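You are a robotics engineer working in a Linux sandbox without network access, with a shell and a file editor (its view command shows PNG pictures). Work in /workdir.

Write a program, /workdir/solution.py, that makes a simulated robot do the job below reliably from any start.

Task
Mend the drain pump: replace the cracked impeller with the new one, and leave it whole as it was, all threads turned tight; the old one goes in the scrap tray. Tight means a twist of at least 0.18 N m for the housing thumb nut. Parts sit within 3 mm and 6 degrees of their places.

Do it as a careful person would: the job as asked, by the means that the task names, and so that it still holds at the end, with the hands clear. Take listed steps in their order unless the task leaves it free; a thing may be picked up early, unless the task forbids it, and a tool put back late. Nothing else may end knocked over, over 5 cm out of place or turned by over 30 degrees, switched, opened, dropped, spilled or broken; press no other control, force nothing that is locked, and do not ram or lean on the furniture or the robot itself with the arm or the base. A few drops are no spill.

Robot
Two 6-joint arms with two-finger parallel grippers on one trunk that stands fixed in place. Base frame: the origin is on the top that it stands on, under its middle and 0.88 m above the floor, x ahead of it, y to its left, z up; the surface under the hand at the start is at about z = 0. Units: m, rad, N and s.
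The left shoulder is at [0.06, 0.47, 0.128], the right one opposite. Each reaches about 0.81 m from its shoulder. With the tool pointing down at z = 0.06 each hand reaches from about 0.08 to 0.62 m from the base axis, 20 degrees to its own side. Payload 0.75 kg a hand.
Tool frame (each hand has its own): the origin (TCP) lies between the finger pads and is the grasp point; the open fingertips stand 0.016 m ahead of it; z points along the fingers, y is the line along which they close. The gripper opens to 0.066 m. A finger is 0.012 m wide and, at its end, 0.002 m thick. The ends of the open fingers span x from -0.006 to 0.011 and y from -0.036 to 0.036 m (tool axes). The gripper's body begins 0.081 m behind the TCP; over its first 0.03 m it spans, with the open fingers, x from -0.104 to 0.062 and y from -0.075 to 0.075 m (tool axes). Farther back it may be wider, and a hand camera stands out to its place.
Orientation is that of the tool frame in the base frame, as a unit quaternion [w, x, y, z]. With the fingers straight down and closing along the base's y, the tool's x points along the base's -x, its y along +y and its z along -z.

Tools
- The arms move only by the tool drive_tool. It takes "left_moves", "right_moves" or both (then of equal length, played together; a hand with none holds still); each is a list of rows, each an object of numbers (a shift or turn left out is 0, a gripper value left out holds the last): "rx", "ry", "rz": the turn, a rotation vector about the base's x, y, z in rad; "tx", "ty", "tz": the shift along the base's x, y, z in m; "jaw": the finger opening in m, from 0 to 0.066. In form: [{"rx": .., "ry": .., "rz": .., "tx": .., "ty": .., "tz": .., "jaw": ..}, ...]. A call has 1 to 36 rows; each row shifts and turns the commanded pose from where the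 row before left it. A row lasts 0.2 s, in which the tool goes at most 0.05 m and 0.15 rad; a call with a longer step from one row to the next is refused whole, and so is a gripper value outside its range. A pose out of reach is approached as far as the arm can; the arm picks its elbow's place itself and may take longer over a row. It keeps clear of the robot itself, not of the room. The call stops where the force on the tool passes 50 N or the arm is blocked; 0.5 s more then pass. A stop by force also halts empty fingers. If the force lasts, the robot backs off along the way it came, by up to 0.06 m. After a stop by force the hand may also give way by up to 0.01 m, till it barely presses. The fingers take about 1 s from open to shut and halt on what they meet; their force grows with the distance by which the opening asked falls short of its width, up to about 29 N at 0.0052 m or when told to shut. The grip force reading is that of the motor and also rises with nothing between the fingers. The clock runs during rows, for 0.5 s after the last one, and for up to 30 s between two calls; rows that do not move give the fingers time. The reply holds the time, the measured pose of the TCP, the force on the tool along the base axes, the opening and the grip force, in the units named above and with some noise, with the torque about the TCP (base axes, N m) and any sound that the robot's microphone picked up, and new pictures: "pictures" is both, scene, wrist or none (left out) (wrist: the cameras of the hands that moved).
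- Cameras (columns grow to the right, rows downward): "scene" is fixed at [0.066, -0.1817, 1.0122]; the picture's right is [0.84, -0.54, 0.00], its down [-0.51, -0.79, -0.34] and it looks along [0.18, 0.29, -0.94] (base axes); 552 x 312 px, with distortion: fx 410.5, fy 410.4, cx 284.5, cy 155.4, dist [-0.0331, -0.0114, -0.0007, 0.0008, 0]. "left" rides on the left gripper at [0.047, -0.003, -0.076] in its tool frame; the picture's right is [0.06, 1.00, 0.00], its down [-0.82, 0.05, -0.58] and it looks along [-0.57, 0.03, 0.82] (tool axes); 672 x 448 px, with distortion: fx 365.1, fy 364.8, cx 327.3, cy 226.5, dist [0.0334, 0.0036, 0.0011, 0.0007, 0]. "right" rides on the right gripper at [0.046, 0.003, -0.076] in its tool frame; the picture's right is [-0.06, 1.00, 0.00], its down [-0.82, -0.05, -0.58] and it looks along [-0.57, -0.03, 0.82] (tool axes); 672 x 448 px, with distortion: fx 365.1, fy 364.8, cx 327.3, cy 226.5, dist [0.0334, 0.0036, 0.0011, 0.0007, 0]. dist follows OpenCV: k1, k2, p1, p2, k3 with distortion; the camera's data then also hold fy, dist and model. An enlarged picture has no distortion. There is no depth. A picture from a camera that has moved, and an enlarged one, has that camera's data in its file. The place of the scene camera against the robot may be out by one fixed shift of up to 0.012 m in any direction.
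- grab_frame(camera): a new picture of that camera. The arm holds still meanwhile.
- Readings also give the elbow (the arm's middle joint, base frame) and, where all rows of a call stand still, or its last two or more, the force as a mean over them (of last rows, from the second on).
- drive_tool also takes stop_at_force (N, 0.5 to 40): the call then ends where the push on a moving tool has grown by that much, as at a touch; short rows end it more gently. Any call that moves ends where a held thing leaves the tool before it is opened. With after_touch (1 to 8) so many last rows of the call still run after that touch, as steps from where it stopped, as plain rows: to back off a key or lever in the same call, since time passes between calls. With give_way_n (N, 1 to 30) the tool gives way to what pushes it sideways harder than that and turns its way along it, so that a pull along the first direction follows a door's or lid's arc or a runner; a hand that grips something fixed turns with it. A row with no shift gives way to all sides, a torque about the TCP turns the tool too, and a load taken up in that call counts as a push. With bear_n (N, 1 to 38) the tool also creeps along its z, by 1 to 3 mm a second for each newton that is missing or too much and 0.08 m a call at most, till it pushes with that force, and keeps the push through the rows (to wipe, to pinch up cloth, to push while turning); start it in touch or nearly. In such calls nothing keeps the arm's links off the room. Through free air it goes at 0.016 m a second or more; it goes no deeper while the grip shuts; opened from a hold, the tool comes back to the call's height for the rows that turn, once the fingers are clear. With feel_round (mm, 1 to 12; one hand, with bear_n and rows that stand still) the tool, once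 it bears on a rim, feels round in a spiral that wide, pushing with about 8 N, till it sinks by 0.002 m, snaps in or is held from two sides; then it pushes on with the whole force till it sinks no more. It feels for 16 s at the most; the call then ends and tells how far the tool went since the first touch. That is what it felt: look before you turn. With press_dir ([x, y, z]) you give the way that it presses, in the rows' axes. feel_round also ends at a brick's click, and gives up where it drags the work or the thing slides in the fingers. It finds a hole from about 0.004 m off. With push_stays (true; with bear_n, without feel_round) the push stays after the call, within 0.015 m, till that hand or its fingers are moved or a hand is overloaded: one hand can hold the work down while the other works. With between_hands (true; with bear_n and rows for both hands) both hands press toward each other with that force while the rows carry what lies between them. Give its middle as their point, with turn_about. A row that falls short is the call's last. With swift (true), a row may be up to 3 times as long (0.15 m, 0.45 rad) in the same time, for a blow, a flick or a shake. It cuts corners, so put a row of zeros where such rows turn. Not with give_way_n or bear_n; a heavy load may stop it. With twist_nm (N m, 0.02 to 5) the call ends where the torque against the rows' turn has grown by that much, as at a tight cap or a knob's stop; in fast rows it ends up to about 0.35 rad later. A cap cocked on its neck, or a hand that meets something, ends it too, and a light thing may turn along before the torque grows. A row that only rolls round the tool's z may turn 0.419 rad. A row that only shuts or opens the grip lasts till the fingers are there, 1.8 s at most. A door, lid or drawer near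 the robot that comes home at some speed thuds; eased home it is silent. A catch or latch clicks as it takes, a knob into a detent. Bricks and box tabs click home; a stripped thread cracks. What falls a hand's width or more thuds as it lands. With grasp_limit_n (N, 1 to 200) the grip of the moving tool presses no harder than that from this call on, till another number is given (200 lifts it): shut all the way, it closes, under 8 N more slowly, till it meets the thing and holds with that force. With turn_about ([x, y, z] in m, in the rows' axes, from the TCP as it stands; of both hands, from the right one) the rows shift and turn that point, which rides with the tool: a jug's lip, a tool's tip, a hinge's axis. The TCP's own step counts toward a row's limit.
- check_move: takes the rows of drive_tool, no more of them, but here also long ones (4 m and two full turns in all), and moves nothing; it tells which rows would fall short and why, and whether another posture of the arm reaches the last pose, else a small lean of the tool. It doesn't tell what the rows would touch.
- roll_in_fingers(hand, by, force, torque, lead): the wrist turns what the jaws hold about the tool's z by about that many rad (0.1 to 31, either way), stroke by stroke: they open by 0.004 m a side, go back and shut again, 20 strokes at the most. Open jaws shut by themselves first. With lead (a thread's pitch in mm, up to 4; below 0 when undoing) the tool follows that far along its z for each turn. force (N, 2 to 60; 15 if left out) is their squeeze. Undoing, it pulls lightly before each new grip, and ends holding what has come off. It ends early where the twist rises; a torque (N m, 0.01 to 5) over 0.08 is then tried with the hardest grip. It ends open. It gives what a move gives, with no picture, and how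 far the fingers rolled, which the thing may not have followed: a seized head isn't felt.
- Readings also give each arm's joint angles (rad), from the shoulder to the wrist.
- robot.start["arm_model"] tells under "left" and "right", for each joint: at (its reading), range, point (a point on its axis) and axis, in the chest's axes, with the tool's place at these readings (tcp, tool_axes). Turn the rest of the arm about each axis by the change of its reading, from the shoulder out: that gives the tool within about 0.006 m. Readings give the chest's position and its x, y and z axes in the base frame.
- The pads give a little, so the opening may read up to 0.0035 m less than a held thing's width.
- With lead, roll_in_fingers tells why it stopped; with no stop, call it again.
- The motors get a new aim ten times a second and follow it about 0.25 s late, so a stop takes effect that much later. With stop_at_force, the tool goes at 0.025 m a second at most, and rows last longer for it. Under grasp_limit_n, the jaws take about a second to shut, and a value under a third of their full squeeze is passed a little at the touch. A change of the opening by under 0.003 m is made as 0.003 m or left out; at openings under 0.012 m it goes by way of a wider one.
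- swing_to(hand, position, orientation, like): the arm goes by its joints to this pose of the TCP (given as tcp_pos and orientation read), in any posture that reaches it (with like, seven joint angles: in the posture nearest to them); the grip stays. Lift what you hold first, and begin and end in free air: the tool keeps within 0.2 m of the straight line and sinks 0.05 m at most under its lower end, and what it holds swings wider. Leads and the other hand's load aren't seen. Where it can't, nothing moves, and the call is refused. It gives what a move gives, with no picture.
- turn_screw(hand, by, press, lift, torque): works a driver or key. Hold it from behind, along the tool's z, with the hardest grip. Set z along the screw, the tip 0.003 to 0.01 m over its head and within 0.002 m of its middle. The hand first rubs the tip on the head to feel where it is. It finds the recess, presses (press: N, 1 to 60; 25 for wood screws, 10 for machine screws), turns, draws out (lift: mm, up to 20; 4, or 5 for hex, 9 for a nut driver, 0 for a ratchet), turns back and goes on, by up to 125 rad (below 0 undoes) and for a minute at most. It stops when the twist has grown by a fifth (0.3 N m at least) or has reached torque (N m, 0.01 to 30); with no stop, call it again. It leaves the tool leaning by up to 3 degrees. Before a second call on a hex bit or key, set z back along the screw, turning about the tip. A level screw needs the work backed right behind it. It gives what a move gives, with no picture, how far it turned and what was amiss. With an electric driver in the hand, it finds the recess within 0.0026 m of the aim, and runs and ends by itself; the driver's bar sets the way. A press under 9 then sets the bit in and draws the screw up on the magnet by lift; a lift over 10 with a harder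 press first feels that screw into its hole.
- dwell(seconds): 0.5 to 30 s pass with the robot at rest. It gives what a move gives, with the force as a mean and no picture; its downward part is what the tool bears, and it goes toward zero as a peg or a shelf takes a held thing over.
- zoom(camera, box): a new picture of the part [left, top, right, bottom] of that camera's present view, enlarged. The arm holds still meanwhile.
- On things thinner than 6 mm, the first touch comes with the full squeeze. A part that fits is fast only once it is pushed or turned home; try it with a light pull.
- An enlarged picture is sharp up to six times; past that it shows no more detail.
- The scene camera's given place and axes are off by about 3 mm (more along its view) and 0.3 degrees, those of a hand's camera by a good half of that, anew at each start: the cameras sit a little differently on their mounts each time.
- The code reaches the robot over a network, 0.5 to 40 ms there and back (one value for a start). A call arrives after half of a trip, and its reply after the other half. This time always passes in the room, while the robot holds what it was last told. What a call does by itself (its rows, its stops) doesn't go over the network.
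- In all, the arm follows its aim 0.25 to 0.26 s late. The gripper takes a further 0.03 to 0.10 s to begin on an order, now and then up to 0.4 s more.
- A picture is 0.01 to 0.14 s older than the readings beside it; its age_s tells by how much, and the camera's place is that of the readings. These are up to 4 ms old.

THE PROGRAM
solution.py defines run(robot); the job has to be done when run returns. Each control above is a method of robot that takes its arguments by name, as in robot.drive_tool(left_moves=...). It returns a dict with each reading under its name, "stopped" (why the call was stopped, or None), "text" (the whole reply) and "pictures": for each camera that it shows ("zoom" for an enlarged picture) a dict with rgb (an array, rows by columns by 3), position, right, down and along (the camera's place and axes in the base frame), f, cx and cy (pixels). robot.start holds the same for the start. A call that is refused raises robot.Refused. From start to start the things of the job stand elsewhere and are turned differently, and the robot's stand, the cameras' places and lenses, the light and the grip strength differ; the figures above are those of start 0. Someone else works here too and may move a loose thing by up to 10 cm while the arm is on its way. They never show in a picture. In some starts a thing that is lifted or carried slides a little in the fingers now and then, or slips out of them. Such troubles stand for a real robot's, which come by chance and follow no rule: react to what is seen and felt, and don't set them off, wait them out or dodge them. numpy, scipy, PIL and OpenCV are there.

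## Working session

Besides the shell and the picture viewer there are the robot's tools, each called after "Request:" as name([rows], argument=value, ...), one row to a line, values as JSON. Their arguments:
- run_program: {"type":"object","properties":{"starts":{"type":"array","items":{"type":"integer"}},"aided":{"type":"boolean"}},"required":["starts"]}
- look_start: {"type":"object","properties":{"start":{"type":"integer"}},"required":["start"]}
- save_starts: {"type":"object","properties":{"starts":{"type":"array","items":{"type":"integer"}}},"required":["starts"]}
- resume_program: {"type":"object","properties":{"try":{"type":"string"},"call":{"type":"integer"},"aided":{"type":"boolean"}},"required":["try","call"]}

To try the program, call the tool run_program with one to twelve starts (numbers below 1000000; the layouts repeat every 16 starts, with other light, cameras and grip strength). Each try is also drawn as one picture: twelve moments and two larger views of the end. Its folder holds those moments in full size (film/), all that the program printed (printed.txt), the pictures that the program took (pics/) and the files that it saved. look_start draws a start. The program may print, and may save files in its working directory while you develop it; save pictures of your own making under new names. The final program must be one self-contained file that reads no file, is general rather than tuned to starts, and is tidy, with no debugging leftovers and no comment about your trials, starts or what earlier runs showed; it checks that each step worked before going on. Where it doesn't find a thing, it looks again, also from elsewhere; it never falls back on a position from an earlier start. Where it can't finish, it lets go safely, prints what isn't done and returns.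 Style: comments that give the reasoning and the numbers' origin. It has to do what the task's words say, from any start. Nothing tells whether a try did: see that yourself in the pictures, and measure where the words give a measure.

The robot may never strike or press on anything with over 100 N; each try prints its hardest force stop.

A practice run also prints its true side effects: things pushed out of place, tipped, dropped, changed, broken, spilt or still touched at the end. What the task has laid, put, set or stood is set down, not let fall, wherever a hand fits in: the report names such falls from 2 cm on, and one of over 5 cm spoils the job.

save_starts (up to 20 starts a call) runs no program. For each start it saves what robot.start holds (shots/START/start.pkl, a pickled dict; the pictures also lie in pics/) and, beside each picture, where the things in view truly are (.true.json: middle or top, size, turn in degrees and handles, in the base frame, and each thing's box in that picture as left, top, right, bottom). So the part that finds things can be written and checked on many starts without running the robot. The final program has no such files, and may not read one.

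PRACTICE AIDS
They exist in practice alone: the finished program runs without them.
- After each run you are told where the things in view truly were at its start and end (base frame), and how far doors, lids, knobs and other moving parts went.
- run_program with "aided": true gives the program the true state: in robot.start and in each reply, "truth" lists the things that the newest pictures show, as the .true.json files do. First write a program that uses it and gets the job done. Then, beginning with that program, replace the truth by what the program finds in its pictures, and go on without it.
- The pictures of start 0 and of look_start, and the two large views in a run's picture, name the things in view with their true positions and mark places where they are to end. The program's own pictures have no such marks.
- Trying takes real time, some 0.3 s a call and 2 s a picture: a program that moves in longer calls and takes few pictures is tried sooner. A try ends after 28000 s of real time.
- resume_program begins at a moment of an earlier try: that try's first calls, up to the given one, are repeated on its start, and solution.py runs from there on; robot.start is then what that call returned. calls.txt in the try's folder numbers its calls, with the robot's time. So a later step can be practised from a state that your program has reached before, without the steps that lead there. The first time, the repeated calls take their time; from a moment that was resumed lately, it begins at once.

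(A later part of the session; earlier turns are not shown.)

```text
truly, at the end (base frame, m): pump housing middle [0.396, 0.384, 0.026], turned -86.0 degrees; new impeller middle [0.28, 0.191, 0.019], turned -46.0 degrees; housing thumb nut middle [0.285, 0.363, 0.002], turned -78.0 degrees; housing thumb nut middle [0.229, -0.232, 0.002], turned 15.0 degrees; cracked impeller middle [0.288, -0.056, 0.024], turned 42.0 degrees; drainer scrap top [0.274, -0.09, 0.011], turned -87.0 degrees; wash card middle [0.277, -0.519, -0.004], turned -172.0 degrees; wash card middle [0.407, -0.503, -0.004], turned -95.0 degrees; ticket printer switch middle [0.506, -0.489, 0.073], turned to 40.0 degrees (shut 0.0, open 40.0); print key middle [0.546, -0.445, 0.094], slid to -0.0 (shut 0.0, open 0.003); scrap tray middle [0.274, -0.09, 0.02], turned -87.0 degrees; token counter switch middle [0.515, -0.199, 0.024], turned to -0.0 degrees (shut 0.0, open 40.0); drain pump motor middle [0.251, 0.07, 0.059], turned -87.0 degrees; ticket printer lid middle [0.621, -0.441, 0.096], turned to -0.0 degrees (shut 0.0, open 100.0); counter zero key middle [0.52, -0.164, 0.028], slid to -0.0 (shut 0.0, open 0.003); drain pump leaflet middle [0.598, 0.219, 0.128], turned -87.0 degrees
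truly, parts that move: ticket printer switch turns from 0 (shut) to 40 (open) degrees: 40 at the start, 40 to 40 on the way, 40 at the end; print key slides from 0 (shut) to 3 (open) mm: -0 at the start, -0 to -0 on the way, -0 at the end; token counter switch turns from 0 (shut) to 40 (open) degrees: -0 at the start, -0 to -0 on the way, -0 at the end; ticket printer lid turns from 0 (shut) to 100 (open) degrees: -0 at the start, -0 to -0 on the way, -0 at the end; counter zero key slides from 0 (shut) to 3 (open) mm: -0 at the start, -0 to -0 on the way, -0 at the end; sealer time dial turns from 0 (shut) to 180 (open) degrees: 0 at the start, 0 to 0 on the way, 0 at the end; token counter weighing pan slides from -2 (shut) to 24 (open) mm: 0 at the start, 0 to 0 on the way, 0 at the end
Setback: the right thumb nut slipped out.
Setback: the cracked impeller slipped out.
The cracked impeller has fallen into the tray, where the fingers do not fit round it.
The cracked impeller has fallen into the tray, where the fingers do not fit round it.
The pump is mended.

start 100: the program ran to its end; ended at 952 s after 584 calls; force stops 0; side effects: none; picture: runs/042_start100/film.png
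truly, at the start (base frame, m): pump housing middle [0.196, 0.082, 0.118], turned -90.0 degrees; new impeller middle [0.326, 0.091, 0.016], turned -139.0 degrees; housing thumb nut middle [0.216, 0.128, 0.101], turned -90.0 degrees; housing thumb nut middle [0.216, 0.034, 0.101], turned -90.0 degrees; drainer scrap top [0.23, -0.079, 0.009], turned -90.0 degrees; large coin middle [0.414, -0.501, 0.538], turned 126.0 degrees; large coin middle [0.418, -0.465, 0.538], turned 6.0 degrees; large coin middle [0.417, -0.433, 0.538], turned -82.0 degrees; coin dish middle [0.433, -0.468, 0.539], turned -89.0 degrees; large coin middle [0.42, -0.538, 0.538], turned -179.0 degrees; large coin middle [0.417, -0.399, 0.538], turned -76.0 degrees; small coin middle [0.448, -0.468, 0.538], turned -110.0 degrees; small coin middle [0.45, -0.504, 0.538], turned 140.0 degrees; large coin middle [0.453, -0.437, 0.538], turned -154.0 degrees; small coin middle [0.451, -0.535, 0.538], turned 175.0 degrees; large coin middle [0.451, -0.403, 0.538], turned -104.0 degrees
truly, at the end (base frame, m): pump housing middle [0.354, 0.399, 0.024], turned -91.0 degrees; new impeller middle [0.326, 0.091, 0.016], turned -139.0 degrees; housing thumb nut middle [0.208, 0.292, 0.0], turned -62.0 degrees; housing thumb nut middle [0.265, -0.234, 0.0], turned 172.0 degrees; cracked impeller middle [0.23, -0.077, 0.02], turned -30.0 degrees; drainer scrap top [0.23, -0.079, 0.009], turned -90.0 degrees; ticket printer switch middle [0.437, -0.492, 0.07], turned to 40.0 degrees (shut 0.0, open 40.0); print key middle [0.479, -0.45, 0.091], slid to -0.0 (shut 0.0, open 0.003); wash card middle [0.337, -0.499, -0.007], turned -98.0 degrees; wash card middle [0.207, -0.508, -0.007], turned -175.0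 degrees; ticket printer lid middle [0.554, -0.451, 0.094], turned to -0.0 degrees (shut 0.0, open 100.0); large coin middle [0.417, -0.399, 0.538], turned -76.0 degrees; large coin middle [0.417, -0.433, 0.538], turned -82.0 degrees; large coin middle [0.418, -0.465, 0.538], turned 6.0 degrees; ticket roll middle [0.555, -0.451, 0.056], turned 90.0 degrees; token counter switch middle [0.464, -0.203, 0.022], turned to -0.0 degrees (shut 0.0, open 40.0)
truly, parts that move: ticket printer switch turns from 0 (shut) to 40 (open) degrees: 40 at the start, 40 to 40 on the way, 40 at the end; print key slides from 0 (shut) to 3 (open) mm: -0 at the start, -0 to -0 on the way, -0 at the end; ticket printer lid turns from 0 (shut) to 100 (open) degrees: -0 at the start, -0 to -0 on the way, -0 at the end; token counter switch turns from 0 (shut) to 40 (open) degrees: -0 at the start, -0 to -0 on the way, -0 at the end; sealer time dial turns from 0 (shut) to 180 (open) degrees: 120 at the start, 120 to 120 on the way, 120 at the end; counter zero key slides from 0 (shut) to 3 (open) mm: -0 at the start, -0 to -0 on the way, -0 at the end; token counter weighing pan slides from -2 (shut) to 24 (open) mm: 0 at the start, 0 to 0 on the way, 0 at the end
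Setback: the right thumb nut slipped out.
Setback: the cracked impeller slipped out.
The pump is mended.

start 101: the program ran to its end; ended at 951 s after 582 calls; force stops 0; side effects: none; picture: runs/042_start101/film.png
truly, at the start (base frame, m): pump housing middle [0.255, 0.011, 0.118], turned -92.0 degrees; new impeller middle [0.414, 0.139, 0.016], turned 135.0 degrees; housing thumb nut middle [0.277, 0.057, 0.101], turned -92.0 degrees; housing thumb nut middle [0.274, -0.037, 0.101], turned -92.0 degrees; cracked impeller middle [0.275, 0.01, 0.105], turned -92.0 degrees; drainer scrap top [0.285, -0.15, 0.009], turned -92.0 degrees; scrap tray middle [0.285, -0.15, 0.017], turned -92.0 degrees; drain pump motor middle [0.275, 0.01, 0.057], turned -92.0 degrees; drain pump work board middle [0.359, -0.032, -0.001], turned -92.0 degrees; order card middle [0.484, -0.016, 0.534], turned 178.0 degrees; sponge middle [0.489, -0.147, 0.549]; bag of socks middle [0.595, 0.153, 0.542]; drain pump leaflet middle [0.638, 0.122, 0.125], turned -93.0 degrees; clothes peg middle [0.574, 0.006, 0.541], turned -90.0 degrees; counter zero key middle [0.524, -0.246, 0.026], slid to -0.0 (shut 0.0, open 0.003); clothes peg jaw middle [0.591, 0.01, 0.541], turned to -0.0 degrees (shut 0.0, open 16.0)
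truly, at the end (base frame, m): pump housing middle [0.377, 0.326, 0.024], turned -91.0 degrees; new impeller middle [0.414, 0.139, 0.016], turned 135.0 degrees; housing thumb nut middle [0.229, -0.301, 0.0], turned -88.0 degrees; cracked impeller middle [0.283, -0.152, 0.02], turned -32.0 degrees; drainer scrap top [0.285, -0.15, 0.009], turned -92.0 degrees; wash card middle [0.251, -0.579, -0.007], turned -177.0 degrees; scrap tray middle [0.285, -0.15, 0.017], turned -92.0 degrees; print key middle [0.525, -0.528, 0.091], slid to -0.0 (shut 0.0, open 0.003); wash card middle [0.382, -0.573, -0.007], turned -100.0 degrees; token counter switch middle [0.516, -0.281, 0.022], turned to -0.0 degrees (shut 0.0, open 40.0); counter zero key middle [0.524, -0.246, 0.026], slid to -0.0 (shut 0.0, open 0.003); ticket printer lid middle [0.6, -0.53, 0.094], turned to -0.0 degrees (shut 0.0, open 100.0); sealer time dial middle [0.581, 0.471, 0.02], turned to 60.0 degrees (shut 0.0, open 180.0); token counter weighing pan middle [0.603, -0.23, 0.078], slid to 0.0 (shut -0.002, open 0.024); ticket roll middle [0.601, -0.53, 0.056], turned 88.0 degrees; drain pump motor middle [0.275, 0.01, 0.057], turned -92.0 degrees
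truly, parts that move: counter zero key slides from 0 (shut) to 3 (open) mm: -0 at the start, -0 to -0 on the way, -0 at the end; clothes peg jaw turns from 0 (shut) to 16 (open) degrees: -0 at the start, -0 to -0 on the way, -0 at the end; print key slides from 0 (shut) to 3 (open) mm: -0 at the start, -0 to -0 on the way, -0 at the end; token counter switch turns from 0 (shut) to 40 (open) degrees: -0 at the start, -0 to -0 on the way, -0 at the end; ticket printer lid turns from 0 (shut) to 100 (open) degrees: -0 at the start, -0 to -0 on the way, -0 at the end; token counter weighing pan slides from -2 (shut) to 24 (open) mm: 0 at the start, 0 to 0 on the way, 0 at the end; sealer time dial turns from 0 (shut) to 180 (open) degrees: 60 at the start, 60 to 60 on the way, 60 at the end; ticket printer switch turns from 0 (shut) to 40 (open) degrees: 40 at the start, 40 to 40 on the way, 40 at the end
Setback: the right thumb nut slipped out.
Setback: the cracked impeller slipped out.
The pump is mended.

start 102: the program ran to its end; ended at 936 s after 549 calls; force stops 0; side effects: drainer worn was dropped, not set down; picture: runs/042_start102/film.png
truly, at the start (base frame, m): pump housing middle [0.253, 0.039, 0.118], turned -87.0 degrees; new impeller middle [0.425, 0.195, 0.017], turned -103.0 degrees; housing thumb nut middle [0.271, 0.087, 0.101], turned -87.0 degrees; housing thumb nut middle [0.275, -0.007, 0.101], turned -87.0 degrees; cracked impeller middle [0.273, 0.04, 0.106], turned -87.0 degrees; drainer scrap top [0.296, -0.119, 0.009], turned -87.0 degrees; drain pump motor middle [0.273, 0.04, 0.057], turned -87.0 degrees; scrap tray middle [0.296, -0.119, 0.018], turned -87.0 degrees; drain pump work board middle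 [0.36, 0.004, -0.001], turned -87.0 degrees; order card middle [0.484, 0.031, 0.535], turned -177.0 degrees; bag of socks middle [0.58, 0.209, 0.542]; drain pump leaflet middle [0.623, 0.216, 0.126], turned -85.0 degrees; counter zero key middle [0.542, -0.194, 0.026], slid to -0.0 (shut 0.0, open 0.003); token counter switch middle [0.537, -0.23, 0.022], turned to -0.0 degrees (shut 0.0, open 40.0); token counter weighing pan middle [0.619, -0.172, 0.078], slid to 0.0 (shut -0.002, open 0.024); peg tray middle [0.637, 0.064, 0.548], turned -87.0 degrees
truly, at the end (base frame, m): pump housing middle [0.387, 0.385, 0.024], turned -88.0 degrees; new impeller middle [0.425, 0.195, 0.017], turned -103.0 degrees; housing thumb nut middle [0.272, 0.253, 0.0], turned -67.0 degrees; housing thumb nut middle [0.387, -0.251, 0.0], turned -164.0 degrees; cracked impeller middle [0.332, -0.15, 0.022], turned -131.0 degrees; drainer scrap top [0.296, -0.119, 0.009], turned -87.0 degrees; wash card middle [0.298, -0.549, -0.006], turned -172.0 degrees; wash card middle [0.428, -0.533, -0.006], turned -95.0 degrees; ticket printer switch middle [0.527, -0.52, 0.071], turned to 40.0 degrees (shut 0.0, open 40.0); print key middle [0.567, -0.476, 0.092], slid to -0.0 (shut 0.0, open 0.003); scrap tray middle [0.296, -0.119, 0.018], turned -87.0 degrees; token counter switch middle [0.537, -0.23, 0.022], turned to -0.0 degrees (shut 0.0, open 40.0); counter zero key middle [0.542, -0.194, 0.026], slid to -0.0 (shut 0.0, open 0.003); ticket printer lid middle [0.642, -0.472, 0.094], turned to -0.0 degrees (shut 0.0, open 100.0); drain pump motor middle [0.273, 0.04, 0.057], turned -87.0 degrees; drain pump leaflet middle [0.623, 0.216, 0.126], turned -85.0 degrees
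truly, parts that move: counter zero key slides from 0 (shut) to 3 (open) mm: -0 at the start, -0 to -0 on the way, -0 at the end; token counter switch turns from 0 (shut) to 40 (open) degrees: -0 at the start, -0 to -0 on the way, -0 at the end; token counter weighing pan slides from -2 (shut) to 24 (open) mm: 0 at the start, 0 to 0 on the way, 0 at the end; ticket printer lid turns from 0 (shut) to 100 (open) degrees: -0 at the start, -0 to -0 on the way, -0 at the end; sealer time dial turns from 0 (shut) to 180 (open) degrees: 60 at the start, 60 to 60 on the way, 60 at the end; sealer arm turns from 0 (shut) to 20 (open) degrees: -0 at the start, -0 to -0 on the way, -0 at the end; print key slides from 0 (shut) to 3 (open) mm: -0 at the start, -0 to -0 on the way, -0 at the end; ticket printer switch turns from 0 (shut) to 40 (open) degrees: 40 at the start, 40 to 40 on the way, 40 at the end
Setback: the right thumb nut slipped out.
Setback: the cracked impeller slipped out.
The cracked impeller has fallen into the tray, where the fingers do not fit round it.
The cracked impeller has fallen into the tray, where the fingers do not fit round it.
The pump is mended.

start 103: the program ran to its end; ended at 922 s after 542 calls; force stops 0; side effects: drainer worn was dropped, not set down; picture: runs/042_start103/film.png
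truly, at the start (base frame, m): pump housing middle [0.258, 0.001, 0.125], turned -89.0 degrees; new impeller middle [0.462, 0.13, 0.023], turned 72.0 degrees; housing thumb nut middle [0.277, 0.049, 0.108], turned -89.0 degrees; housing thumb nut middle [0.279, -0.045, 0.108], turned -89.0 degrees; cracked impeller middle [0.278, 0.002, 0.113], turned -89.0 degrees; drainer scrap top [0.297, -0.158, 0.016], turned -89.0 degrees; drain pump motor middle [0.278, 0.002, 0.064], turned -89.0 degrees; scrap tray middle [0.297, -0.158, 0.024], turned -89.0 degrees; drain pump work board middle [0.364, -0.036, 0.006], turned -89.0 degrees; order card middle [0.488, -0.014, 0.541], turned -179.0 degrees; sponge middle [0.496, -0.143, 0.556]; counter zero key middle [0.54, -0.24, 0.033], slid to -0.0 (shut 0.0, open 0.003); clothes peg middle [0.577, 0.013, 0.548], turned -87.0 degrees; token counter switch middle [0.534, -0.276, 0.029], turned to -0.0 degrees (shut 0.0, open 40.0); bag of socks middle [0.593, 0.164, 0.548]; drain pump leaflet middle [0.63, 0.14, 0.133], turned -89.0 degrees
truly, at the end (base frame, m): pump housing middle [0.405, 0.376, 0.031], turned -78.0 degrees; new impeller middle [0.462, 0.13, 0.023], turned 72.0 degrees; housing thumb nut middle [0.31, 0.304, 0.007], turned -72.0 degrees; housing thumb nut middle [0.324, -0.309, 0.007], turned -105.0 degrees; cracked impeller middle [0.27, -0.125, 0.028], turned 179.0 degrees; drainer scrap top [0.297, -0.158, 0.016], turned -89.0 degrees; wash card middle [0.287, -0.588, 0.001], turned -174.0 degrees; scrap tray middle [0.297, -0.158, 0.024], turned -89.0 degrees; wash card middle [0.417, -0.575, 0.001], turned -97.0 degrees; ticket printer switch middle [0.516, -0.565, 0.078], turned to 40.0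 degrees (shut 0.0, open 40.0); print key middle [0.557, -0.522, 0.098], slid to -0.0 (shut 0.0, open 0.003); token counter switch middle [0.534, -0.276, 0.029], turned to -0.0 degrees (shut 0.0, open 40.0); sealer time dial middle [0.558, 0.478, 0.027], turned to 180.0 degrees (shut 0.0, open 180.0); weighing tray middle [0.258, 0.661, 0.006], turned -89.0 degrees; counter zero key middle [0.54, -0.24, 0.033], slid to -0.0 (shut 0.0, open 0.003); ticket printer lid middle [0.632, -0.52, 0.101], turned to -0.0 degrees (shut 0.0, open 100.0)
truly, parts that move: counter zero key slides from 0 (shut) to 3 (open) mm: -0 at the start, -0 to -0 on the way, -0 at the end; token counter switch turns from 0 (shut) to 40 (open) degrees: -0 at the start, -0 to -0 on the way, -0 at the end; print key slides from 0 (shut) to 3 (open) mm: -0 at the start, -0 to -0 on the way, -0 at the end; ticket printer lid turns from 0 (shut) to 100 (open) degrees: -0 at the start, -0 to -0 on the way, -0 at the end; token counter weighing pan slides from -2 (shut) to 24 (open) mm: 0 at the start, 0 to 0 on the way, 0 at the end; sealer time dial turns from 0 (shut) to 180 (open) degrees: 180 at the start, 180 to 180 on the way, 180 at the end; ticket printer switch turns from 0 (shut) to 40 (open) degrees: 40 at the start, 40 to 40 on the way, 40 at the end; sealer arm turns from 0 (shut) to 20 (open) degrees: -0 at the start, -0 to -0 on the way, -0 at the end
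Setback: the right thumb nut slipped out.
Setback: the housing slipped out.
Setback: the cracked impeller slipped out.
The cracked impeller has fallen into the tray, where the fingers do not fit round it.
The cracked impeller has fallen into the tray, where the fingers do not fit round it.
The pump is mended.

start 104: the program ran to its end; ended at 922 s after 563 calls; force stops 0; side effects: none; picture: runs/042_start104/film.png
truly, at the start (base frame, m): pump housing middle [0.253, 0.009, 0.121], turned -92.0 degrees; new impeller middle [0.448, 0.142, 0.02], turned -83.0 degrees; housing thumb nut middle [0.275, 0.055, 0.104], turned -92.0 degrees; housing thumb nut middle [0.271, -0.039, 0.104], turned -92.0 degrees; cracked impeller middle [0.273, 0.008, 0.109], turned -92.0 degrees; drainer scrap top [0.282, -0.152, 0.012], turned -92.0 degrees; scrap tray middle [0.282, -0.152, 0.021], turned -92.0 degrees; drain pump motor middle [0.273, 0.008, 0.06], turned -92.0 degrees; drain pump work board middle [0.357, -0.035, 0.002], turned -92.0 degrees; sponge middle [0.482, -0.149, 0.553]; order card middle [0.482, -0.019, 0.538], turned 178.0 degrees; counter zero key middle [0.52, -0.249, 0.029], slid to -0.0 (shut 0.0, open 0.003); token counter switch middle [0.512, -0.284, 0.026], turned to -0.0 degrees (shut 0.0, open 40.0); token counter weighing pan middle [0.599, -0.234, 0.082], slid to 0.0 (shut -0.002, open 0.024); folded tea towel middle [0.562, -0.312, 0.545], turned -91.0 degrees; drain pump leaflet middle [0.64, 0.145, 0.129], turned -92.0 degrees
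truly, at the end (base frame, m): pump housing middle [0.372, 0.319, 0.027], turned -92.0 degrees; new impeller middle [0.448, 0.142, 0.02], turned -83.0 degrees; housing thumb nut middle [0.223, 0.267, 0.003], turned -37.0 degrees; housing thumb nut middle [0.324, -0.293, 0.003], turned 32.0 degrees; cracked impeller middle [0.285, -0.147, 0.024], turned -111.0 degrees; drainer scrap top [0.285, -0.147, 0.012], turned -90.0 degrees; scrap tray middle [0.285, -0.147, 0.021], turned -90.0 degrees; wash card middle [0.246, -0.581, -0.003], turned -177.0 degrees; print key middle [0.521, -0.531, 0.095], slid to -0.0 (shut 0.0, open 0.003); ticket printer switch middle [0.477, -0.572, 0.074], turned to 40.0 degrees (shut 0.0, open 40.0); wash card middle [0.377, -0.576, -0.003], turned -100.0 degrees; token counter switch middle [0.512, -0.284, 0.026], turned to -0.0 degrees (shut 0.0, open 40.0); counter zero key middle [0.52, -0.249, 0.029], slid to -0.0 (shut 0.0, open 0.003); weighing tray middle [0.292, 0.668, 0.002], turned -92.0 degrees; sealer time dial middle [0.581, 0.467, 0.023], turned to 120.0 degrees (shut 0.0, open 180.0); ticket printer lid middle [0.596, -0.534, 0.097], turned to -0.0 degrees (shut 0.0, open 100.0)
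truly, parts that move: counter zero key slides from 0 (shut) to 3 (open) mm: -0 at the start, -0 to -0 on the way, -0 at the end; token counter switch turns from 0 (shut) to 40 (open) degrees: -0 at the start, -0 to -0 on the way, -0 at the end; token counter weighing pan slides from -2 (shut) to 24 (open) mm: 0 at the start, 0 to 0 on the way, 0 at the end; ticket printer switch turns from 0 (shut) to 40 (open) degrees: 40 at the start, 40 to 40 on the way, 40 at the end; print key slides from 0 (shut) to 3 (open) mm: -0 at the start, -0 to -0 on the way, -0 at the end; ticket printer lid turns from 0 (shut) to 100 (open) degrees: -0 at the start, -0 to -0 on the way, -0 at the end; sealer time dial turns from 0 (shut) to 180 (open) degrees: 120 at the start, 120 to 120 on the way, 120 at the end
Setback: the right thumb nut slipped out.
Setback: the cracked impeller slipped out.
The pump is mended.

start 106: the program ran to its end; ended at 1200 s after 704 calls; force stops 0; side effects: drainer worn was dropped, not set down; picture: runs/042_start106/film.png
truly, at the start (base frame, m): pump housing middle [0.211, 0.053, 0.122], turned -88.0 degrees; new impeller middle [0.272, 0.214, 0.017], turned -141.0 degrees; housing thumb nut middle [0.23, 0.1, 0.105], turned -88.0 degrees; housing thumb nut middle [0.233, 0.006, 0.105], turned -88.0 degrees; large coin middle [0.439, -0.449, 0.542], turned -83.0 degrees; large coin middle [0.439, -0.481, 0.542], turned 5.0 degrees; large coin middle [0.434, -0.516, 0.542], turned 124.0 degrees; large coin middle [0.44, -0.415, 0.542], turned -77.0 degrees; coin dish middle [0.454, -0.484, 0.543], turned -90.0 degrees; small coin middle [0.469, -0.485, 0.542], turned -111.0 degrees; large coin middle [0.475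, -0.453, 0.542], turned -156.0 degrees; large coin middle [0.473, -0.419, 0.542], turned -105.0 degrees; small coin middle [0.471, -0.521, 0.542], turned 139.0 degrees; ticket printer switch middle [0.473, -0.512, 0.075], turned to 40.0 degrees (shut 0.0, open 40.0); drain pump motor middle [0.231, 0.053, 0.061], turned -88.0 degrees; print key middle [0.514, -0.468, 0.095], slid to -0.0 (shut 0.0, open 0.003)
truly, at the end (base frame, m): pump housing middle [0.358, 0.391, 0.028], turned -90.0 degrees; new impeller middle [0.272, 0.214, 0.017], turned -140.0 degrees; housing thumb nut middle [0.208, 0.272, 0.004], turned -44.0 degrees; cracked impeller middle [0.253, -0.076, 0.026], turned 146.0 degrees; drainer scrap top [0.251, -0.106, 0.013], turned -88.0 degrees; wash card middle [0.244, -0.537, -0.002], turned -173.0 degrees; ticket printer switch middle [0.473, -0.512, 0.075], turned to 40.0 degrees (shut 0.0, open 40.0); print key middle [0.514, -0.468, 0.095], slid to -0.0 (shut 0.0, open 0.003); wash card middle [0.374, -0.523, -0.002], turned -96.0 degrees; token counter switch middle [0.489, -0.222, 0.026], turned to -0.0 degrees (shut 0.0, open 40.0); scrap tray middle [0.251, -0.106, 0.022], turned -88.0 degrees; sealer time dial middle [0.508, 0.532, 0.024], turned to 180.0 degrees (shut 0.0, open 180.0); ticket printer lid middle [0.589, -0.466, 0.098], turned to -0.0 degrees (shut 0.0, open 100.0); large coin middle [0.44, -0.415, 0.542], turned -77.0 degrees; large coin middle [0.439, -0.449, 0.542], turned -83.0 degrees; ticket roll middle [0.59, -0.466, 0.061], turned 92.0 degrees
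truly, parts that move: ticket printer switch turns from 0 (shut) to 40 (open) degrees: 40 at the start, 40 to 40 on the way, 40 at the end; print key slides from 0 (shut) to 3 (open) mm: -0 at the start, -0 to -0 on the way, -0 at the end; ticket printer lid turns from 0 (shut) to 100 (open) degrees: -0 at the start, -0 to -0 on the way, -0 at the end; counter zero key slides from 0 (shut) to 3 (open) mm: -0 at the start, -0 to -0 on the way, -0 at the end; token counter switch turns from 0 (shut) to 40 (open) degrees: -0 at the start, -0 to -0 on the way, -0 at the end; sealer time dial turns from 0 (shut) to 180 (open) degrees: 180 at the start, 180 to 180 on the way, 180 at the end; token counter weighing pan slides from -2 (shut) to 24 (open) mm: 0 at the start, 0 to 0 on the way, 0 at the end; sealer arm turns from 0 (shut) to 20 (open) degrees: -0 at the start, -0 to -0 on the way, -0 at the end
Setback: the cracked impeller slipped out.
Given up: the cracked impeller is nowhere to be seen. Not done: scrap the cracked impeller; check the tray for the cracked impeller

start 108: the program ran to its end; ended at 1517 s after 1013 calls; force stops 0; side effects: drainer scrap was pushed out of place; picture: runs/042_start108/film.png
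truly, at the start (base frame, m): pump housing middle [0.248, 0.046, 0.118], turned -94.0 degrees; new impeller middle [0.444, 0.207, 0.004], turned 71.0 degrees; housing thumb nut middle [0.272, 0.091, 0.101], turned -94.0 degrees; housing thumb nut middle [0.265, -0.002, 0.101], turned -94.0 degrees; cracked impeller middle [0.268, 0.044, 0.106], turned -94.0 degrees; drainer scrap top [0.271, -0.116, 0.009], turned -94.0 degrees; drain pump motor middle [0.268, 0.044, 0.057], turned -94.0 degrees; scrap tray middle [0.271, -0.116, 0.017], turned -94.0 degrees; drain pump work board middle [0.35, -0.002, -0.001], turned -94.0 degrees; order card middle [0.476, 0.009, 0.534], turned 176.0 degrees; sponge middle [0.48, -0.1, 0.549]; counter zero key middle [0.506, -0.222, 0.026], slid to -0.0 (shut 0.0, open 0.003); bag of socks middle [0.594, 0.174, 0.542]; token counter switch middle [0.496, -0.256, 0.022], turned to -0.0 degrees (shut 0.0, open 40.0); clothes peg jaw middle [0.584, 0.031, 0.541], turned to -0.0 degrees (shut 0.0, open 16.0); token counter weighing pan middle [0.585, -0.21, 0.078], slid to 0.0 (shut -0.002, open 0.024)
truly, at the end (base frame, m): pump housing middle [0.421, 0.413, 0.024], turned -93.0 degrees; new impeller middle [0.444, 0.207, 0.004], turned 71.0 degrees; housing thumb nut middle [0.409, -0.298, 0.009], turned 149.0 degrees; cracked impeller middle [0.402, -0.353, 0.008], turned -100.0 degrees; drainer scrap top [0.402, -0.352, -0.003], turned 59.0 degrees; scrap tray middle [0.402, -0.352, 0.005], turned 59.0 degrees; print key middle [0.496, -0.504, 0.091], slid to -0.0 (shut 0.0, open 0.003); wash card middle [0.22, -0.544, -0.006], turned -179.0 degrees; wash card middle [0.35, -0.543, -0.006], turned -102.0 degrees; token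 counter switch middle [0.496, -0.256, 0.022], turned to -0.0 degrees (shut 0.0, open 40.0); counter zero key middle [0.506, -0.222, 0.026], slid to -0.0 (shut 0.0, open 0.003); ticket printer lid middle [0.571, -0.509, 0.094], turned to -0.0 degrees (shut 0.0, open 100.0); ticket roll middle [0.571, -0.509, 0.056], turned 86.0 degrees; token counter weighing pan middle [0.585, -0.21, 0.078], slid to 0.0 (shut -0.002, open 0.024); drain pump motor middle [0.268, 0.046, 0.057], turned -94.0 degrees; sealer time dial middle [0.593, 0.492, 0.02], turned to 60.0 degrees (shut 0.0, open 180.0)
truly, parts that move: counter zero key slides from 0 (shut) to 3 (open) mm: -0 at the start, -0 to -0 on the way, -0 at the end; token counter switch turns from 0 (shut) to 40 (open) degrees: -0 at the start, -0 to -0 on the way, -0 at the end; clothes peg jaw turns from 0 (shut) to 16 (open) degrees: -0 at the start, -0 to -0 on the way, -0 at the end; token counter weighing pan slides from -2 (shut) to 24 (open) mm: 0 at the start, 0 to 0 on the way, 0 at the end; ticket printer lid turns from 0 (shut) to 100 (open) degrees: -0 at the start, -0 to -0 on the way, -0 at the end; sealer time dial turns from 0 (shut) to 180 (open) degrees: 60 at the start, 60 to 60 on the way, 60 at the end; ticket printer switch turns from 0 (shut) to 40 (open) degrees: 40 at the start, 40 to 40 on the way, 40 at the end; print key slides from 0 (shut) to 3 (open) mm: -0 at the start, -0 to -0 on the way, -0 at the end
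Setback: the right thumb nut slipped out.
Setback: the fingers did not close on the right thumb nut.
Setback: the right thumb nut is not where it was.
Setback: the hand meets something.
Setback: the hand meets something.
Setback: the hand meets something.
Setback: the hand meets something.
Setback: the hand meets something.
Setback: the hand meets something.
Setback: the cracked impeller slipped out.
The pump is mended.

start 109: the program ran to its end; ended at 953 s after 569 calls; force stops 0; side effects: none; picture: runs/042_start109/film.png
truly, at the start (base frame, m): pump housing middle [0.229, 0.024, 0.121], turned -95.0 degrees; new impeller middle [0.385, 0.152, 0.019], turned 73.0 degrees; housing thumb nut middle [0.253, 0.069, 0.103], turned -95.0 degrees; housing thumb nut middle [0.245, -0.025, 0.103], turned -95.0 degrees; cracked impeller middle [0.249, 0.022, 0.108], turned -95.0 degrees; drainer scrap top [0.251, -0.139, 0.012], turned -95.0 degrees; drain pump motor middle [0.249, 0.022, 0.06], turned -95.0 degrees; scrap tray middle [0.251, -0.139, 0.02], turned -95.0 degrees; order card middle [0.457, -0.015, 0.537], turned 175.0 degrees; drain pump work board middle [0.33, -0.025, 0.002], turned -95.0 degrees; sponge middle [0.465, -0.112, 0.552]; counter zero key middle [0.484, -0.246, 0.029], slid to -0.0 (shut 0.0, open 0.003); token counter switch middle [0.474, -0.281, 0.025], turned to -0.0 degrees (shut 0.0, open 40.0); token counter weighing pan middle [0.564, -0.235, 0.081], slid to 0.0 (shut -0.002, open 0.024); clothes peg jaw middle [0.565, 0.006, 0.544], turned to -0.0 degrees (shut 0.0, open 16.0); bag of socks middle [0.576, 0.149, 0.545]
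truly, at the end (base frame, m): pump housing middle [0.425, 0.33, 0.027], turned -94.0 degrees; new impeller middle [0.385, 0.152, 0.019], turned 73.0 degrees; housing thumb nut middle [0.204, 0.268, 0.003], turned -66.0 degrees; housing thumb nut middle [0.223, -0.299, 0.003], turned -92.0 degrees; cracked impeller middle [0.25, -0.137, 0.023], turned -115.0 degrees; drainer scrap top [0.251, -0.138, 0.012], turned -95.0 degrees; print key middle [0.471, -0.528, 0.094], slid to -0.0 (shut 0.0, open 0.003); wash card middle [0.326, -0.566, -0.004], turned -103.0 degrees; wash card middle [0.195, -0.566, -0.004], turned -180.0 degrees; token counter switch middle [0.474, -0.281, 0.025], turned to -0.0 degrees (shut 0.0, open 40.0); scrap tray middle [0.251, -0.138, 0.02], turned -95.0 degrees; counter zero key middle [0.484, -0.246, 0.029], slid to -0.0 (shut 0.0, open 0.003); ticket printer lid middle [0.546, -0.534, 0.096], turned to -0.0 degrees (shut 0.0, open 100.0); ticket roll middle [0.547, -0.535, 0.059], turned 85.0 degrees; token counter weighing pan middle [0.564, -0.235, 0.081], slid to 0.0 (shut -0.002, open 0.024); sealer time dial middle [0.578, 0.466, 0.023], turned to 120.0 degrees (shut 0.0, open 180.0)
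truly, parts that move: counter zero key slides from 0 (shut) to 3 (open) mm: -0 at the start, -0 to -0 on the way, -0 at the end; token counter switch turns from 0 (shut) to 40 (open) degrees: -0 at the start, -0 to -0 on the way, -0 at the end; token counter weighing pan slides from -2 (shut) to 24 (open) mm: 0 at the start, 0 to 0 on the way, 0 at the end; clothes peg jaw turns from 0 (shut) to 16 (open) degrees: -0 at the start, -0 to -0 on the way, -0 at the end; ticket printer lid turns from 0 (shut) to 100 (open) degrees: -0 at the start, -0 to -0 on the way, -0 at the end; sealer time dial turns from 0 (shut) to 180 (open) degrees: 120 at the start, 120 to 120 on the way, 120 at the end; print key slides from 0 (shut) to 3 (open) mm: -0 at the start, -0 to -0 on the way, -0 at the end
Setback: the right thumb nut slipped out.
Setback: the cracked impeller slipped out.
The pump is mended.
```

```bash
cd /workdir && for s in 96 97 98 99 100 101 102 103 104 106 108 109; do echo == $s; grep -E "## DROP|## found (right|cracked|hous)|## plan (right|cracked)|PRINT" runs/042_start$s/log.txt | sed -e "s/housing thumb //g" -e "s/('new impeller[^)]*), //" -e "s/  */ /g" | cut -c1-190 | tail -n +2 | head -30; done
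```

```text
== 96
[322 645] ## DROP right thumb nut [ 248.3 -122.8 130.7] yaw -41.5 tilt 17.7
[323 647] PRINT Setback: the right thumb nut slipped out.
[334 660] ## found right thumb nut [ 258.3 -127.5 16.4] yaw -11.5 tilt 0.4 [('nut', [0.283, 0.345, 0.007], -72.0, 0), ('nut', [0.264, -0.13, 0.023], -99.0, 0)]
[340 668] ## plan right thumb nut right [ 258. -124. 39.] yaw 99 lean 0 | [ 298. -308. 34.] yaw 31 lean 0 |
[458 812] ## plan cracked impeller right [247. 56. 133.] yaw 91 lean 15 | [ 258. -103. 49.] yaw 21 lean 15 |
[483 841] ## DROP cracked impeller [242.1 -86.1 118.5] yaw -0.4 tilt 22.0
[484 844] PRINT Setback: the cracked impeller slipped out.
[496 859] ## found cracked impeller [243.4 -93.2 15. ] yaw -2.7 tilt 0.7 [('cracked impeller', [0.249, -0.094, 0.027], -92.0, 0)]
[503 867] ## plan cracked impeller right [246. -93. 47.] yaw -3 lean 1 | [ 262. -102. 49.] yaw 40 lean 0 |
[566 940] PRINT The pump is mended.
== 97
[420 758] ## plan cracked impeller right [261. 61. 125.] yaw 88 lean 15 | [268. -97. 41.] yaw 19 lean 15 |
[458 802] ## DROP cracked impeller [258.7 -78.3 69.1] yaw -72.9 tilt 27.4
[459 805] PRINT Setback: the cracked impeller slipped out.
[476 835] ## found cracked impeller [ 271.2 -103.1 26.3] yaw 3.4 tilt 138.8 [('cracked impeller', [0.273, -0.109, 0.024], -87.0, 138)]
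[483 843] ## plan cracked impeller right [ 281. -103. 33.] yaw 3 lean 20 | [256. -97. 39.] yaw -2 lean 52 |
[489 851] ## plan cracked impeller right [ 281. -103. 33.] yaw 3 lean 20 | [ 398. -272. 34.] yaw 58 lean 52 |
[559 942] ## found cracked impeller [ 395.6 -283.7 -7.8] yaw 5.2 tilt 0.5 [('cracked impeller', [0.39, -0.288, 0.007], -25.0, 0)]
[559 942] ## plan cracked impeller right [ 398. -282. 25.] yaw 25 lean 1 | [271. -95. 41.] yaw 58 lean 0 |
[628 1020] PRINT The pump is mended.
== 98
[347 650] ## DROP right thumb nut [254.9 -84. 81.7] yaw 26.0 tilt 6.7
[348 653] PRINT Setback: the right thumb nut slipped out.
[362 671] ## found right thumb nut [261.3 -81. 8.6] yaw -4.4 tilt 0.0 [('nut', [0.279, 0.361, 0.001], -100.0, 0), ('nut', [0.259, -0.089, 0.017], 127.0, 0)]
[368 678] ## plan right thumb nut right [264. -81. 31.] yaw 6 lean 0 | [ 267. -223. 27.] yaw 50 lean 0 |
[488 819] ## plan cracked impeller right [233. 84. 126.] yaw 90 lean 15 | [244. -74. 41.] yaw 21 lean 15 |
[520 858] ## DROP cracked impeller [240.7 -78.3 75.8] yaw -69.6 tilt 14.0
[521 861] PRINT Setback: the cracked impeller slipped out.
[538 890] ## found cracked impeller [ 228.7 -101.7 31.1] yaw -175.6 tilt 179.7 [('cracked impeller', [0.225, -0.109, 0.022], 94.0, 180)]
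[545 898] ## plan cracked impeller right [ 230. -100. 39.] yaw -128 lean 25 | [237. -75. 40.] yaw 0 lean 52 |
[551 905] ## plan cracked impeller right [ 230. -100. 39.] yaw -128 lean 25 | [ 358. -225. 33.] yaw 80 lean 52 |
[638 1016] ## found cracked impeller [ 367.3 -233. 14.9] yaw 89.7 tilt 138.5 [('cracked impeller', [0.366, -0.233, 0.007], -54.0, 138)]
[644 1023] ## plan cracked impeller right [ 367. -224. 21.] yaw 89 lean 20 | [ 302. -190. 35.] yaw 20 lean 52 |
[712 1107] ## found cracked impeller [ 287.5 -193. -5.4] yaw -28.5 tilt 0.6 [('cracked impeller', [0.284, -0.2, 0.006], 1.0, 0)]
[712 1107] ## plan cracked impeller right [ 289. -191. 27.] yaw 52 lean 1 | [248. -72. 44.] yaw 60 lean 0 |
[775 1179] PRINT The pump is mended.
== 99
[338 646] ## DROP right thumb nut [ 273.4 -104.9 133.6] yaw -16.4 tilt 25.1
[339 648] PRINT Setback: the right thumb nut slipped out.
[350 661] ## found right thumb nut [ 263.7 -135.8 11.5] yaw -8.4 tilt 0.3 [('nut', [0.285, 0.363, 0.002], -78.0, 0), ('nut', [0.264, -0.134, 0.018], 64.0, 0)]
[357 669] ## plan right thumb nut right [ 262. -129. 33.] yaw 102 lean 15 | [ 234. -229. 27.] yaw 53 lean 15 |
[465 800] ## plan cracked impeller right [251. 65. 127.] yaw 93 lean 15 | [272. -93. 43.] yaw 23 lean 15 |
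[507 847] ## DROP cracked impeller [ 274.5 -100.1 75.4] yaw -66.7 tilt 24.3
[508 849] PRINT Setback: the cracked impeller slipped out.
[540 901] ## found cracked impeller [291.1 -53.4 31.1] yaw 138.2 tilt 142.9 [('cracked impeller', [0.288, -0.056, 0.024], 42.0, 143)]
[548 910] ## plan cracked impeller right [288. -64. 35.] yaw -100 lean 35 | [260. -92. 41.] yaw 4 lean 52 |
[548 910] PRINT The cracked impeller has fallen into the tray, where the fingers do not fit round it.
[580 958] ## found cracked impeller [291.5 -53.5 31.3] yaw 138.2 tilt 142.9 [('cracked impeller', [0.288, -0.056, 0.024], 42.0, 143)]
[587 966] ## plan cracked impeller right [289. -64. 36.] yaw -100 lean 35 | [260. -92. 41.] yaw 4 lean 52 |
[587 966] PRINT The cracked impeller has fallen into the tray, where the fingers do not fit round it.
[587 966] PRINT The pump is mended.
== 100
[325 642] ## DROP right thumb nut [222.4 -84.2 104.4] yaw -5.3 tilt 23.5
[326 645] PRINT Setback: the right thumb nut slipped out.
[340 661] ## found right thumb nut [ 214.9 -113.1 9.9] yaw 5.6 tilt 1.0 [('nut', [0.208, 0.292, 0.0], -62.0, 0), ('nut', [0.216, -0.122, 0.016], -143.0, 0)]
[347 669] ## plan right thumb nut right [ 214. -106. 31.] yaw 95 lean 15 | [ 270. -220. 28.] yaw 50 lean 15 |
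[470 814] ## plan cracked impeller right [217. 88. 129.] yaw 90 lean 15 | [228. -71. 42.] yaw 21 lean 15 |
[500 850] ## DROP cracked impeller [214.4 -71.5 85.2] yaw -0.8 tilt 15.0
[501 852] PRINT Setback: the cracked impeller slipped out.
[514 869] ## found cracked impeller [217.9 -71.2 8.7] yaw 2.1 tilt 1.0 [('cracked impeller', [0.217, -0.08, 0.02], -88.0, 0)]
[521 876] ## plan cracked impeller right [220. -71. 41.] yaw 2 lean 1 | [232. -68. 43.] yaw 60 lean 0 |
[580 945] PRINT The pump is mended.
== 101
[321 640] ## DROP right thumb nut [ 276. -161.6 86.7] yaw -9.3 tilt 6.7
[322 643] PRINT Setback: the right thumb nut slipped out.
[335 659] ## found right thumb nut [ 276.5 -159. 7.2] yaw -14.5 tilt 0.4 [('nut', [0.232, 0.245, 0.0], -77.0, 0), ('nut', [0.279, -0.157, 0.016], -162.0, 0)]
[342 666] ## plan right thumb nut right [ 279. -160. 30.] yaw -25 lean 0 | [ 227. -303. 26.] yaw 48 lean 0 |
[471 819] ## plan cracked impeller right [274. 11. 125.] yaw 88 lean 0 | [ 284. -151. 39.] yaw 19 lean 0 |
[496 849] ## DROP cracked impeller [ 286.1 -163.4 82.9] yaw -1.7 tilt 0.8
[497 851] PRINT Setback: the cracked impeller slipped out.
[510 868] ## found cracked impeller [ 284.7 -161.2 6. ] yaw -55.2 tilt 0.1 [('cracked impeller', [0.287, -0.159, 0.02], -85.0, 0)]
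[517 876] ## plan cracked impeller right [ 288. -161. 38.] yaw 5 lean 0 | [ 283. -150. 40.] yaw 58 lean 0 |
[578 945] PRINT The pump is mended.
== 102
[304 629] ## DROP right thumb nut [ 280.5 -144.9 133.8] yaw -22.8 tilt 12.7
[305 631] PRINT Setback: the right thumb nut slipped out.
[317 646] ## found right thumb nut [ 284. -141.7 10.6] yaw 9.6 tilt 0.1 [('nut', [0.272, 0.253, 0.0], -67.0, 0), ('nut', [0.29, -0.142, 0.016], -98.0, 0)]
[324 654] ## plan right thumb nut right [ 283. -139. 33.] yaw 100 lean 0 | [ 378. -248. 29.] yaw 33 lean 0 |
[449 807] ## plan cracked impeller right [268. 39. 128.] yaw 93 lean 15 | [ 288. -119. 43.] yaw 23 lean 15 |
[495 858] ## DROP cracked impeller [ 314.9 -127.5 109.6] yaw -67.4 tilt 10.8
[496 861] PRINT Setback: the cracked impeller slipped out.
[511 884] ## found cracked impeller [ 322.2 -152.4 32. ] yaw 11.6 tilt 138.6 [('cracked impeller', [0.332, -0.15, 0.022], -131.0, 138)]
[518 893] ## plan cracked impeller right [ 334. -150. 37.] yaw 11 lean 35 | [ 282. -119. 38.] yaw 3 lean 52 |
[518 893] PRINT The cracked impeller has fallen into the tray, where the fingers do not fit round it.
[537 921] ## found cracked impeller [ 321.4 -152.5 33.7] yaw 10.8 tilt 138.8 [('cracked impeller', [0.332, -0.15, 0.022], -131.0, 138)]
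[545 930] ## plan cracked impeller right [ 333. -150. 38.] yaw 12 lean 35 | [ 279. -121. 43.] yaw 3 lean 52 |
[545 930] PRINT The cracked impeller has fallen into the tray, where the fingers do not fit round it.
[545 930] PRINT The pump is mended.
== 103
[305 624] ## DROP right thumb nut [ 322. -151.1 134.3] yaw -4.3 tilt 13.0
[306 626] PRINT Setback: the right thumb nut slipped out.
[317 639] ## found right thumb nut [ 325.7 -149.6 17. ] yaw -5.8 tilt 0.3 [('nut', [0.31, 0.304, 0.007], -72.0, 0), ('nut', [0.322, -0.159, 0.023], -134.0, 0)]
[323 646] ## plan right thumb nut right [ 329. -149. 39.] yaw 4 lean 0 | [ 333. -298. 36.] yaw 32 lean 0 |
[425 763] PRINT Setback: the housing slipped out.
[439 779] ## found housing [424.8 384.5 -1.1] yaw 13.4 tilt 0.1 [('pump housing', [0.405, 0.376, 0.031], -78.0, 0), ('nut', [0.31, 0.304, 0.007], -72.0, 0), ('nut', [0.324, -0.309, 0.007], -
[448 792] ## plan cracked impeller right [282. 15. 135.] yaw 92 lean 0 | [ 303. -147. 49.] yaw 22 lean 0 |
[482 828] ## DROP cracked impeller [ 311. -156.5 81.5] yaw 7.3 tilt 32.2
[483 831] PRINT Setback: the cracked impeller slipped out.
[501 863] ## found cracked impeller [ 273.7 -107. 36.1] yaw -89.7 tilt 138.4 [('cracked impeller', [0.27, -0.125, 0.028], 179.0, 138)]
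[509 873] ## plan cracked impeller right [ 274. -116. 43.] yaw -90 lean 20 | [ 313. -147. 47.] yaw -177 lean 52 |
[509 873] PRINT The cracked impeller has fallen into the tray, where the fingers do not fit round it.
[529 905] ## found cracked impeller [ 273.6 -106.9 36.1] yaw -89.7 tilt 138.5 [('cracked impeller', [0.27, -0.125, 0.028], 179.0, 138)]
[537 915] ## plan cracked impeller right [ 274. -116. 43.] yaw -90 lean 20 | [ 286. -148. 46.] yaw 3 lean 52 |
[537 915] PRINT The cracked impeller has fallen into the tray, where the fingers do not fit round it.
[537 915] PRINT The pump is mended.
== 104
[309 622] ## DROP right thumb nut [ 286.3 -164.6 87.2] yaw -35.3 tilt 21.5
[310 624] PRINT Setback: the right thumb nut slipped out.
[324 641] ## found right thumb nut [ 301.5 -127.3 13.8] yaw -0.4 tilt 0.1 [('nut', [0.223, 0.267, 0.003], -37.0, 0), ('nut', [0.305, -0.123, 0.019], 32.0, 0)]
[330 648] ## plan right thumb nut right [ 300. -128. 36.] yaw 30 lean 15 | [ 319. -301. 32.] yaw 28 lean 15 |
[450 787] ## plan cracked impeller right [270. 8. 131.] yaw 88 lean 0 | [ 282. -148. 46.] yaw 60 lean 0 |
[477 818] ## DROP cracked impeller [ 293.5 -163.2 98.5] yaw -1.4 tilt 19.8
[478 820] PRINT Setback: the cracked impeller slipped out.
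[491 837] ## found cracked impeller [ 289.1 -163.5 12.5] yaw -4.5 tilt 0.5 [('cracked impeller', [0.291, -0.159, 0.024], -95.0, 0)]
[498 845] ## plan cracked impeller right [ 290. -161. 45.] yaw 55 lean 1 | [ 284. -149. 46.] yaw 40 lean 0 |
[559 916] PRINT The pump is mended.
== 106
[408 743] ## plan cracked impeller right [223. 50. 133.] yaw 92 lean 15 | [ 242. -109. 49.] yaw 2 lean 15 |
[450 789] ## DROP cracked impeller [ 252.4 -115.8 117.6] yaw -90.2 tilt 25.1
[451 792] PRINT Setback: the cracked impeller slipped out.
[699 1184] PRINT Given up: the cracked impeller is nowhere to be seen. Not done: scrap the cracked impeller; check the tray for the cracked impeller
== 108
[322 633] ## DROP right thumb nut [ 237.7 -107.3 71.5] yaw -27.0 tilt 18.8
[323 636] PRINT Setback: the right thumb nut slipped out.
[348 670] ## found right thumb nut [ 282.4 -156.5 20.5] yaw 112.5 tilt 89.7 [('nut', [0.339, 0.263, 0.0], -19.0, 0), ('nut', [0.284, -0.158, 0.021], 134.0, 90)]
[354 676] ## plan right thumb nut right [ 268. -166. 28.] yaw -156 lean 35 | [ 391. -275. 23.] yaw 56 lean 52 |
[388 717] PRINT Setback: the fingers did not close on the right thumb nut.
[400 736] ## plan right thumb nut right [ 286. -166. 26.] yaw -154 lean 35 | [ 391. -275. 23.] yaw 56 lean 52 |
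[406 747] PRINT Setback: the right thumb nut is not where it was.
[429 783] ## found right thumb nut [ 289.7 -143.9 20.3] yaw 30.2 tilt 88.5 [('nut', [0.339, 0.263, 0.0], -19.0, 0), ('nut', [0.298, -0.147, 0.021], -164.0, 90)]
[435 790] ## plan right thumb nut right [ 295. -161. 28.] yaw -74 lean 35 | [ 363. -267. 22.] yaw 76 lean 52 |
[454 811] PRINT Setback: the hand meets something.
[468 829] ## plan right thumb nut right [ 303. -149. 33.] yaw -74 lean 35 | [ 391. -266. 22.] yaw 56 lean 52 |
[483 846] PRINT Setback: the hand meets something.
[497 864] ## plan right thumb nut right [ 304. -149. 33.] yaw -73 lean 35 | [ 363. -267. 22.] yaw 76 lean 52 |
[511 880] PRINT Setback: the hand meets something.
[524 896] ## plan right thumb nut right [ 305. -148. 33.] yaw -73 lean 35 | [ 386. -291. 22.] yaw 56 lean 52 |
[539 914] PRINT Setback: the hand meets something.
[553 931] ## plan right thumb nut right [ 306. -148. 33.] yaw -72 lean 35 | [ 353. -262. 22.] yaw 76 lean 52 |
[568 949] PRINT Setback: the hand meets something.
[581 966] ## plan right thumb nut right [ 304. -137. 37.] yaw -71 lean 25 | [ 392. -289. 27.] yaw 56 lean 52 |
[664 1072] ## found right thumb nut [ 382.3 -289.8 8.6] yaw 153.9 tilt 90.7 [('nut', [0.339, 0.263, 0.0], -19.0, 0), ('nut', [0.393, -0.285, 0.01], -31.0, 90)]
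[670 1079] ## plan right thumb nut right [ 390. -276. 18.] yaw 59 lean 20 | [ 416. -146. 23.] yaw 96 lean 52 |
[684 1095] PRINT Setback: the hand meets something.
[765 1191] ## plan cracked impeller right [266. 37. 125.] yaw 86 lean 15 | [ 394. -345. 26.] yaw -12 lean 15 |
[805 1239] ## DROP cracked impeller [ 382.9 -359.1 70.2] yaw -102.4 tilt 17.3
[806 1241] PRINT Setback: the cracked impeller slipped out.
[823 1267] ## found cracked impeller [ 383. -332.7 14.2] yaw 16.2 tilt 139.1 [('cracked impeller', [0.397, -0.329, 0.009], 159.0, 138)]
[830 1275] ## plan cracked impeller right [ 390. -332. 22.] yaw -5 lean 5 | [ 379. -344. 31.] yaw -33 lean 52 |
[836 1282] ## plan cracked impeller right [ 390. -332. 22.] yaw -5 lean 5 | [ 418. -154. 34.] yaw 76 lean 52 |
[891 1362] ## found cracked impeller [ 418.4 -103.7 24.8] yaw -91.7 tilt 138.3 [('cracked impeller', [0.423, -0.105, 0.017], -129.0, 138)]
[897 1369] ## plan cracked impeller right [ 418. -113. 31.] yaw -91 lean 20 | [ 321. -149. 34.] yaw 96 lean 52 |
== 109
[320 650] ## DROP right thumb nut [ 243.2 -111.8 112.7] yaw -3.3 tilt 15.9
[321 652] PRINT Setback: the right thumb nut slipped out.
[333 666] ## found right thumb nut [ 242.4 -114.7 11.2] yaw -5.7 tilt 0.4 [('nut', [0.204, 0.268, 0.003], -66.0, 0), ('nut', [0.237, -0.121, 0.019], -133.0, 0)]
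[339 674] ## plan right thumb nut right [ 245. -114. 34.] yaw 4 lean 0 | [ 232. -293. 29.] yaw 46 lean 0 |
[454 814] ## plan cracked impeller right [254. 32. 128.] yaw 86 lean 0 | [ 258. -131. 43.] yaw 36 lean 0 |
[480 846] ## DROP cracked impeller [ 265.3 -150. 126. ] yaw -4.6 tilt 23.4
[481 849] PRINT Setback: the cracked impeller slipped out.
[492 863] ## found cracked impeller [ 264.7 -142.3 10.3] yaw -4.0 tilt 0.0 [('cracked impeller', [0.258, -0.148, 0.023], -95.0, 0)]
[500 872] ## plan cracked impeller right [ 266. -140. 43.] yaw 56 lean 0 | [ 258. -130. 44.] yaw 36 lean 0 |
[565 947] PRINT The pump is mended.
```

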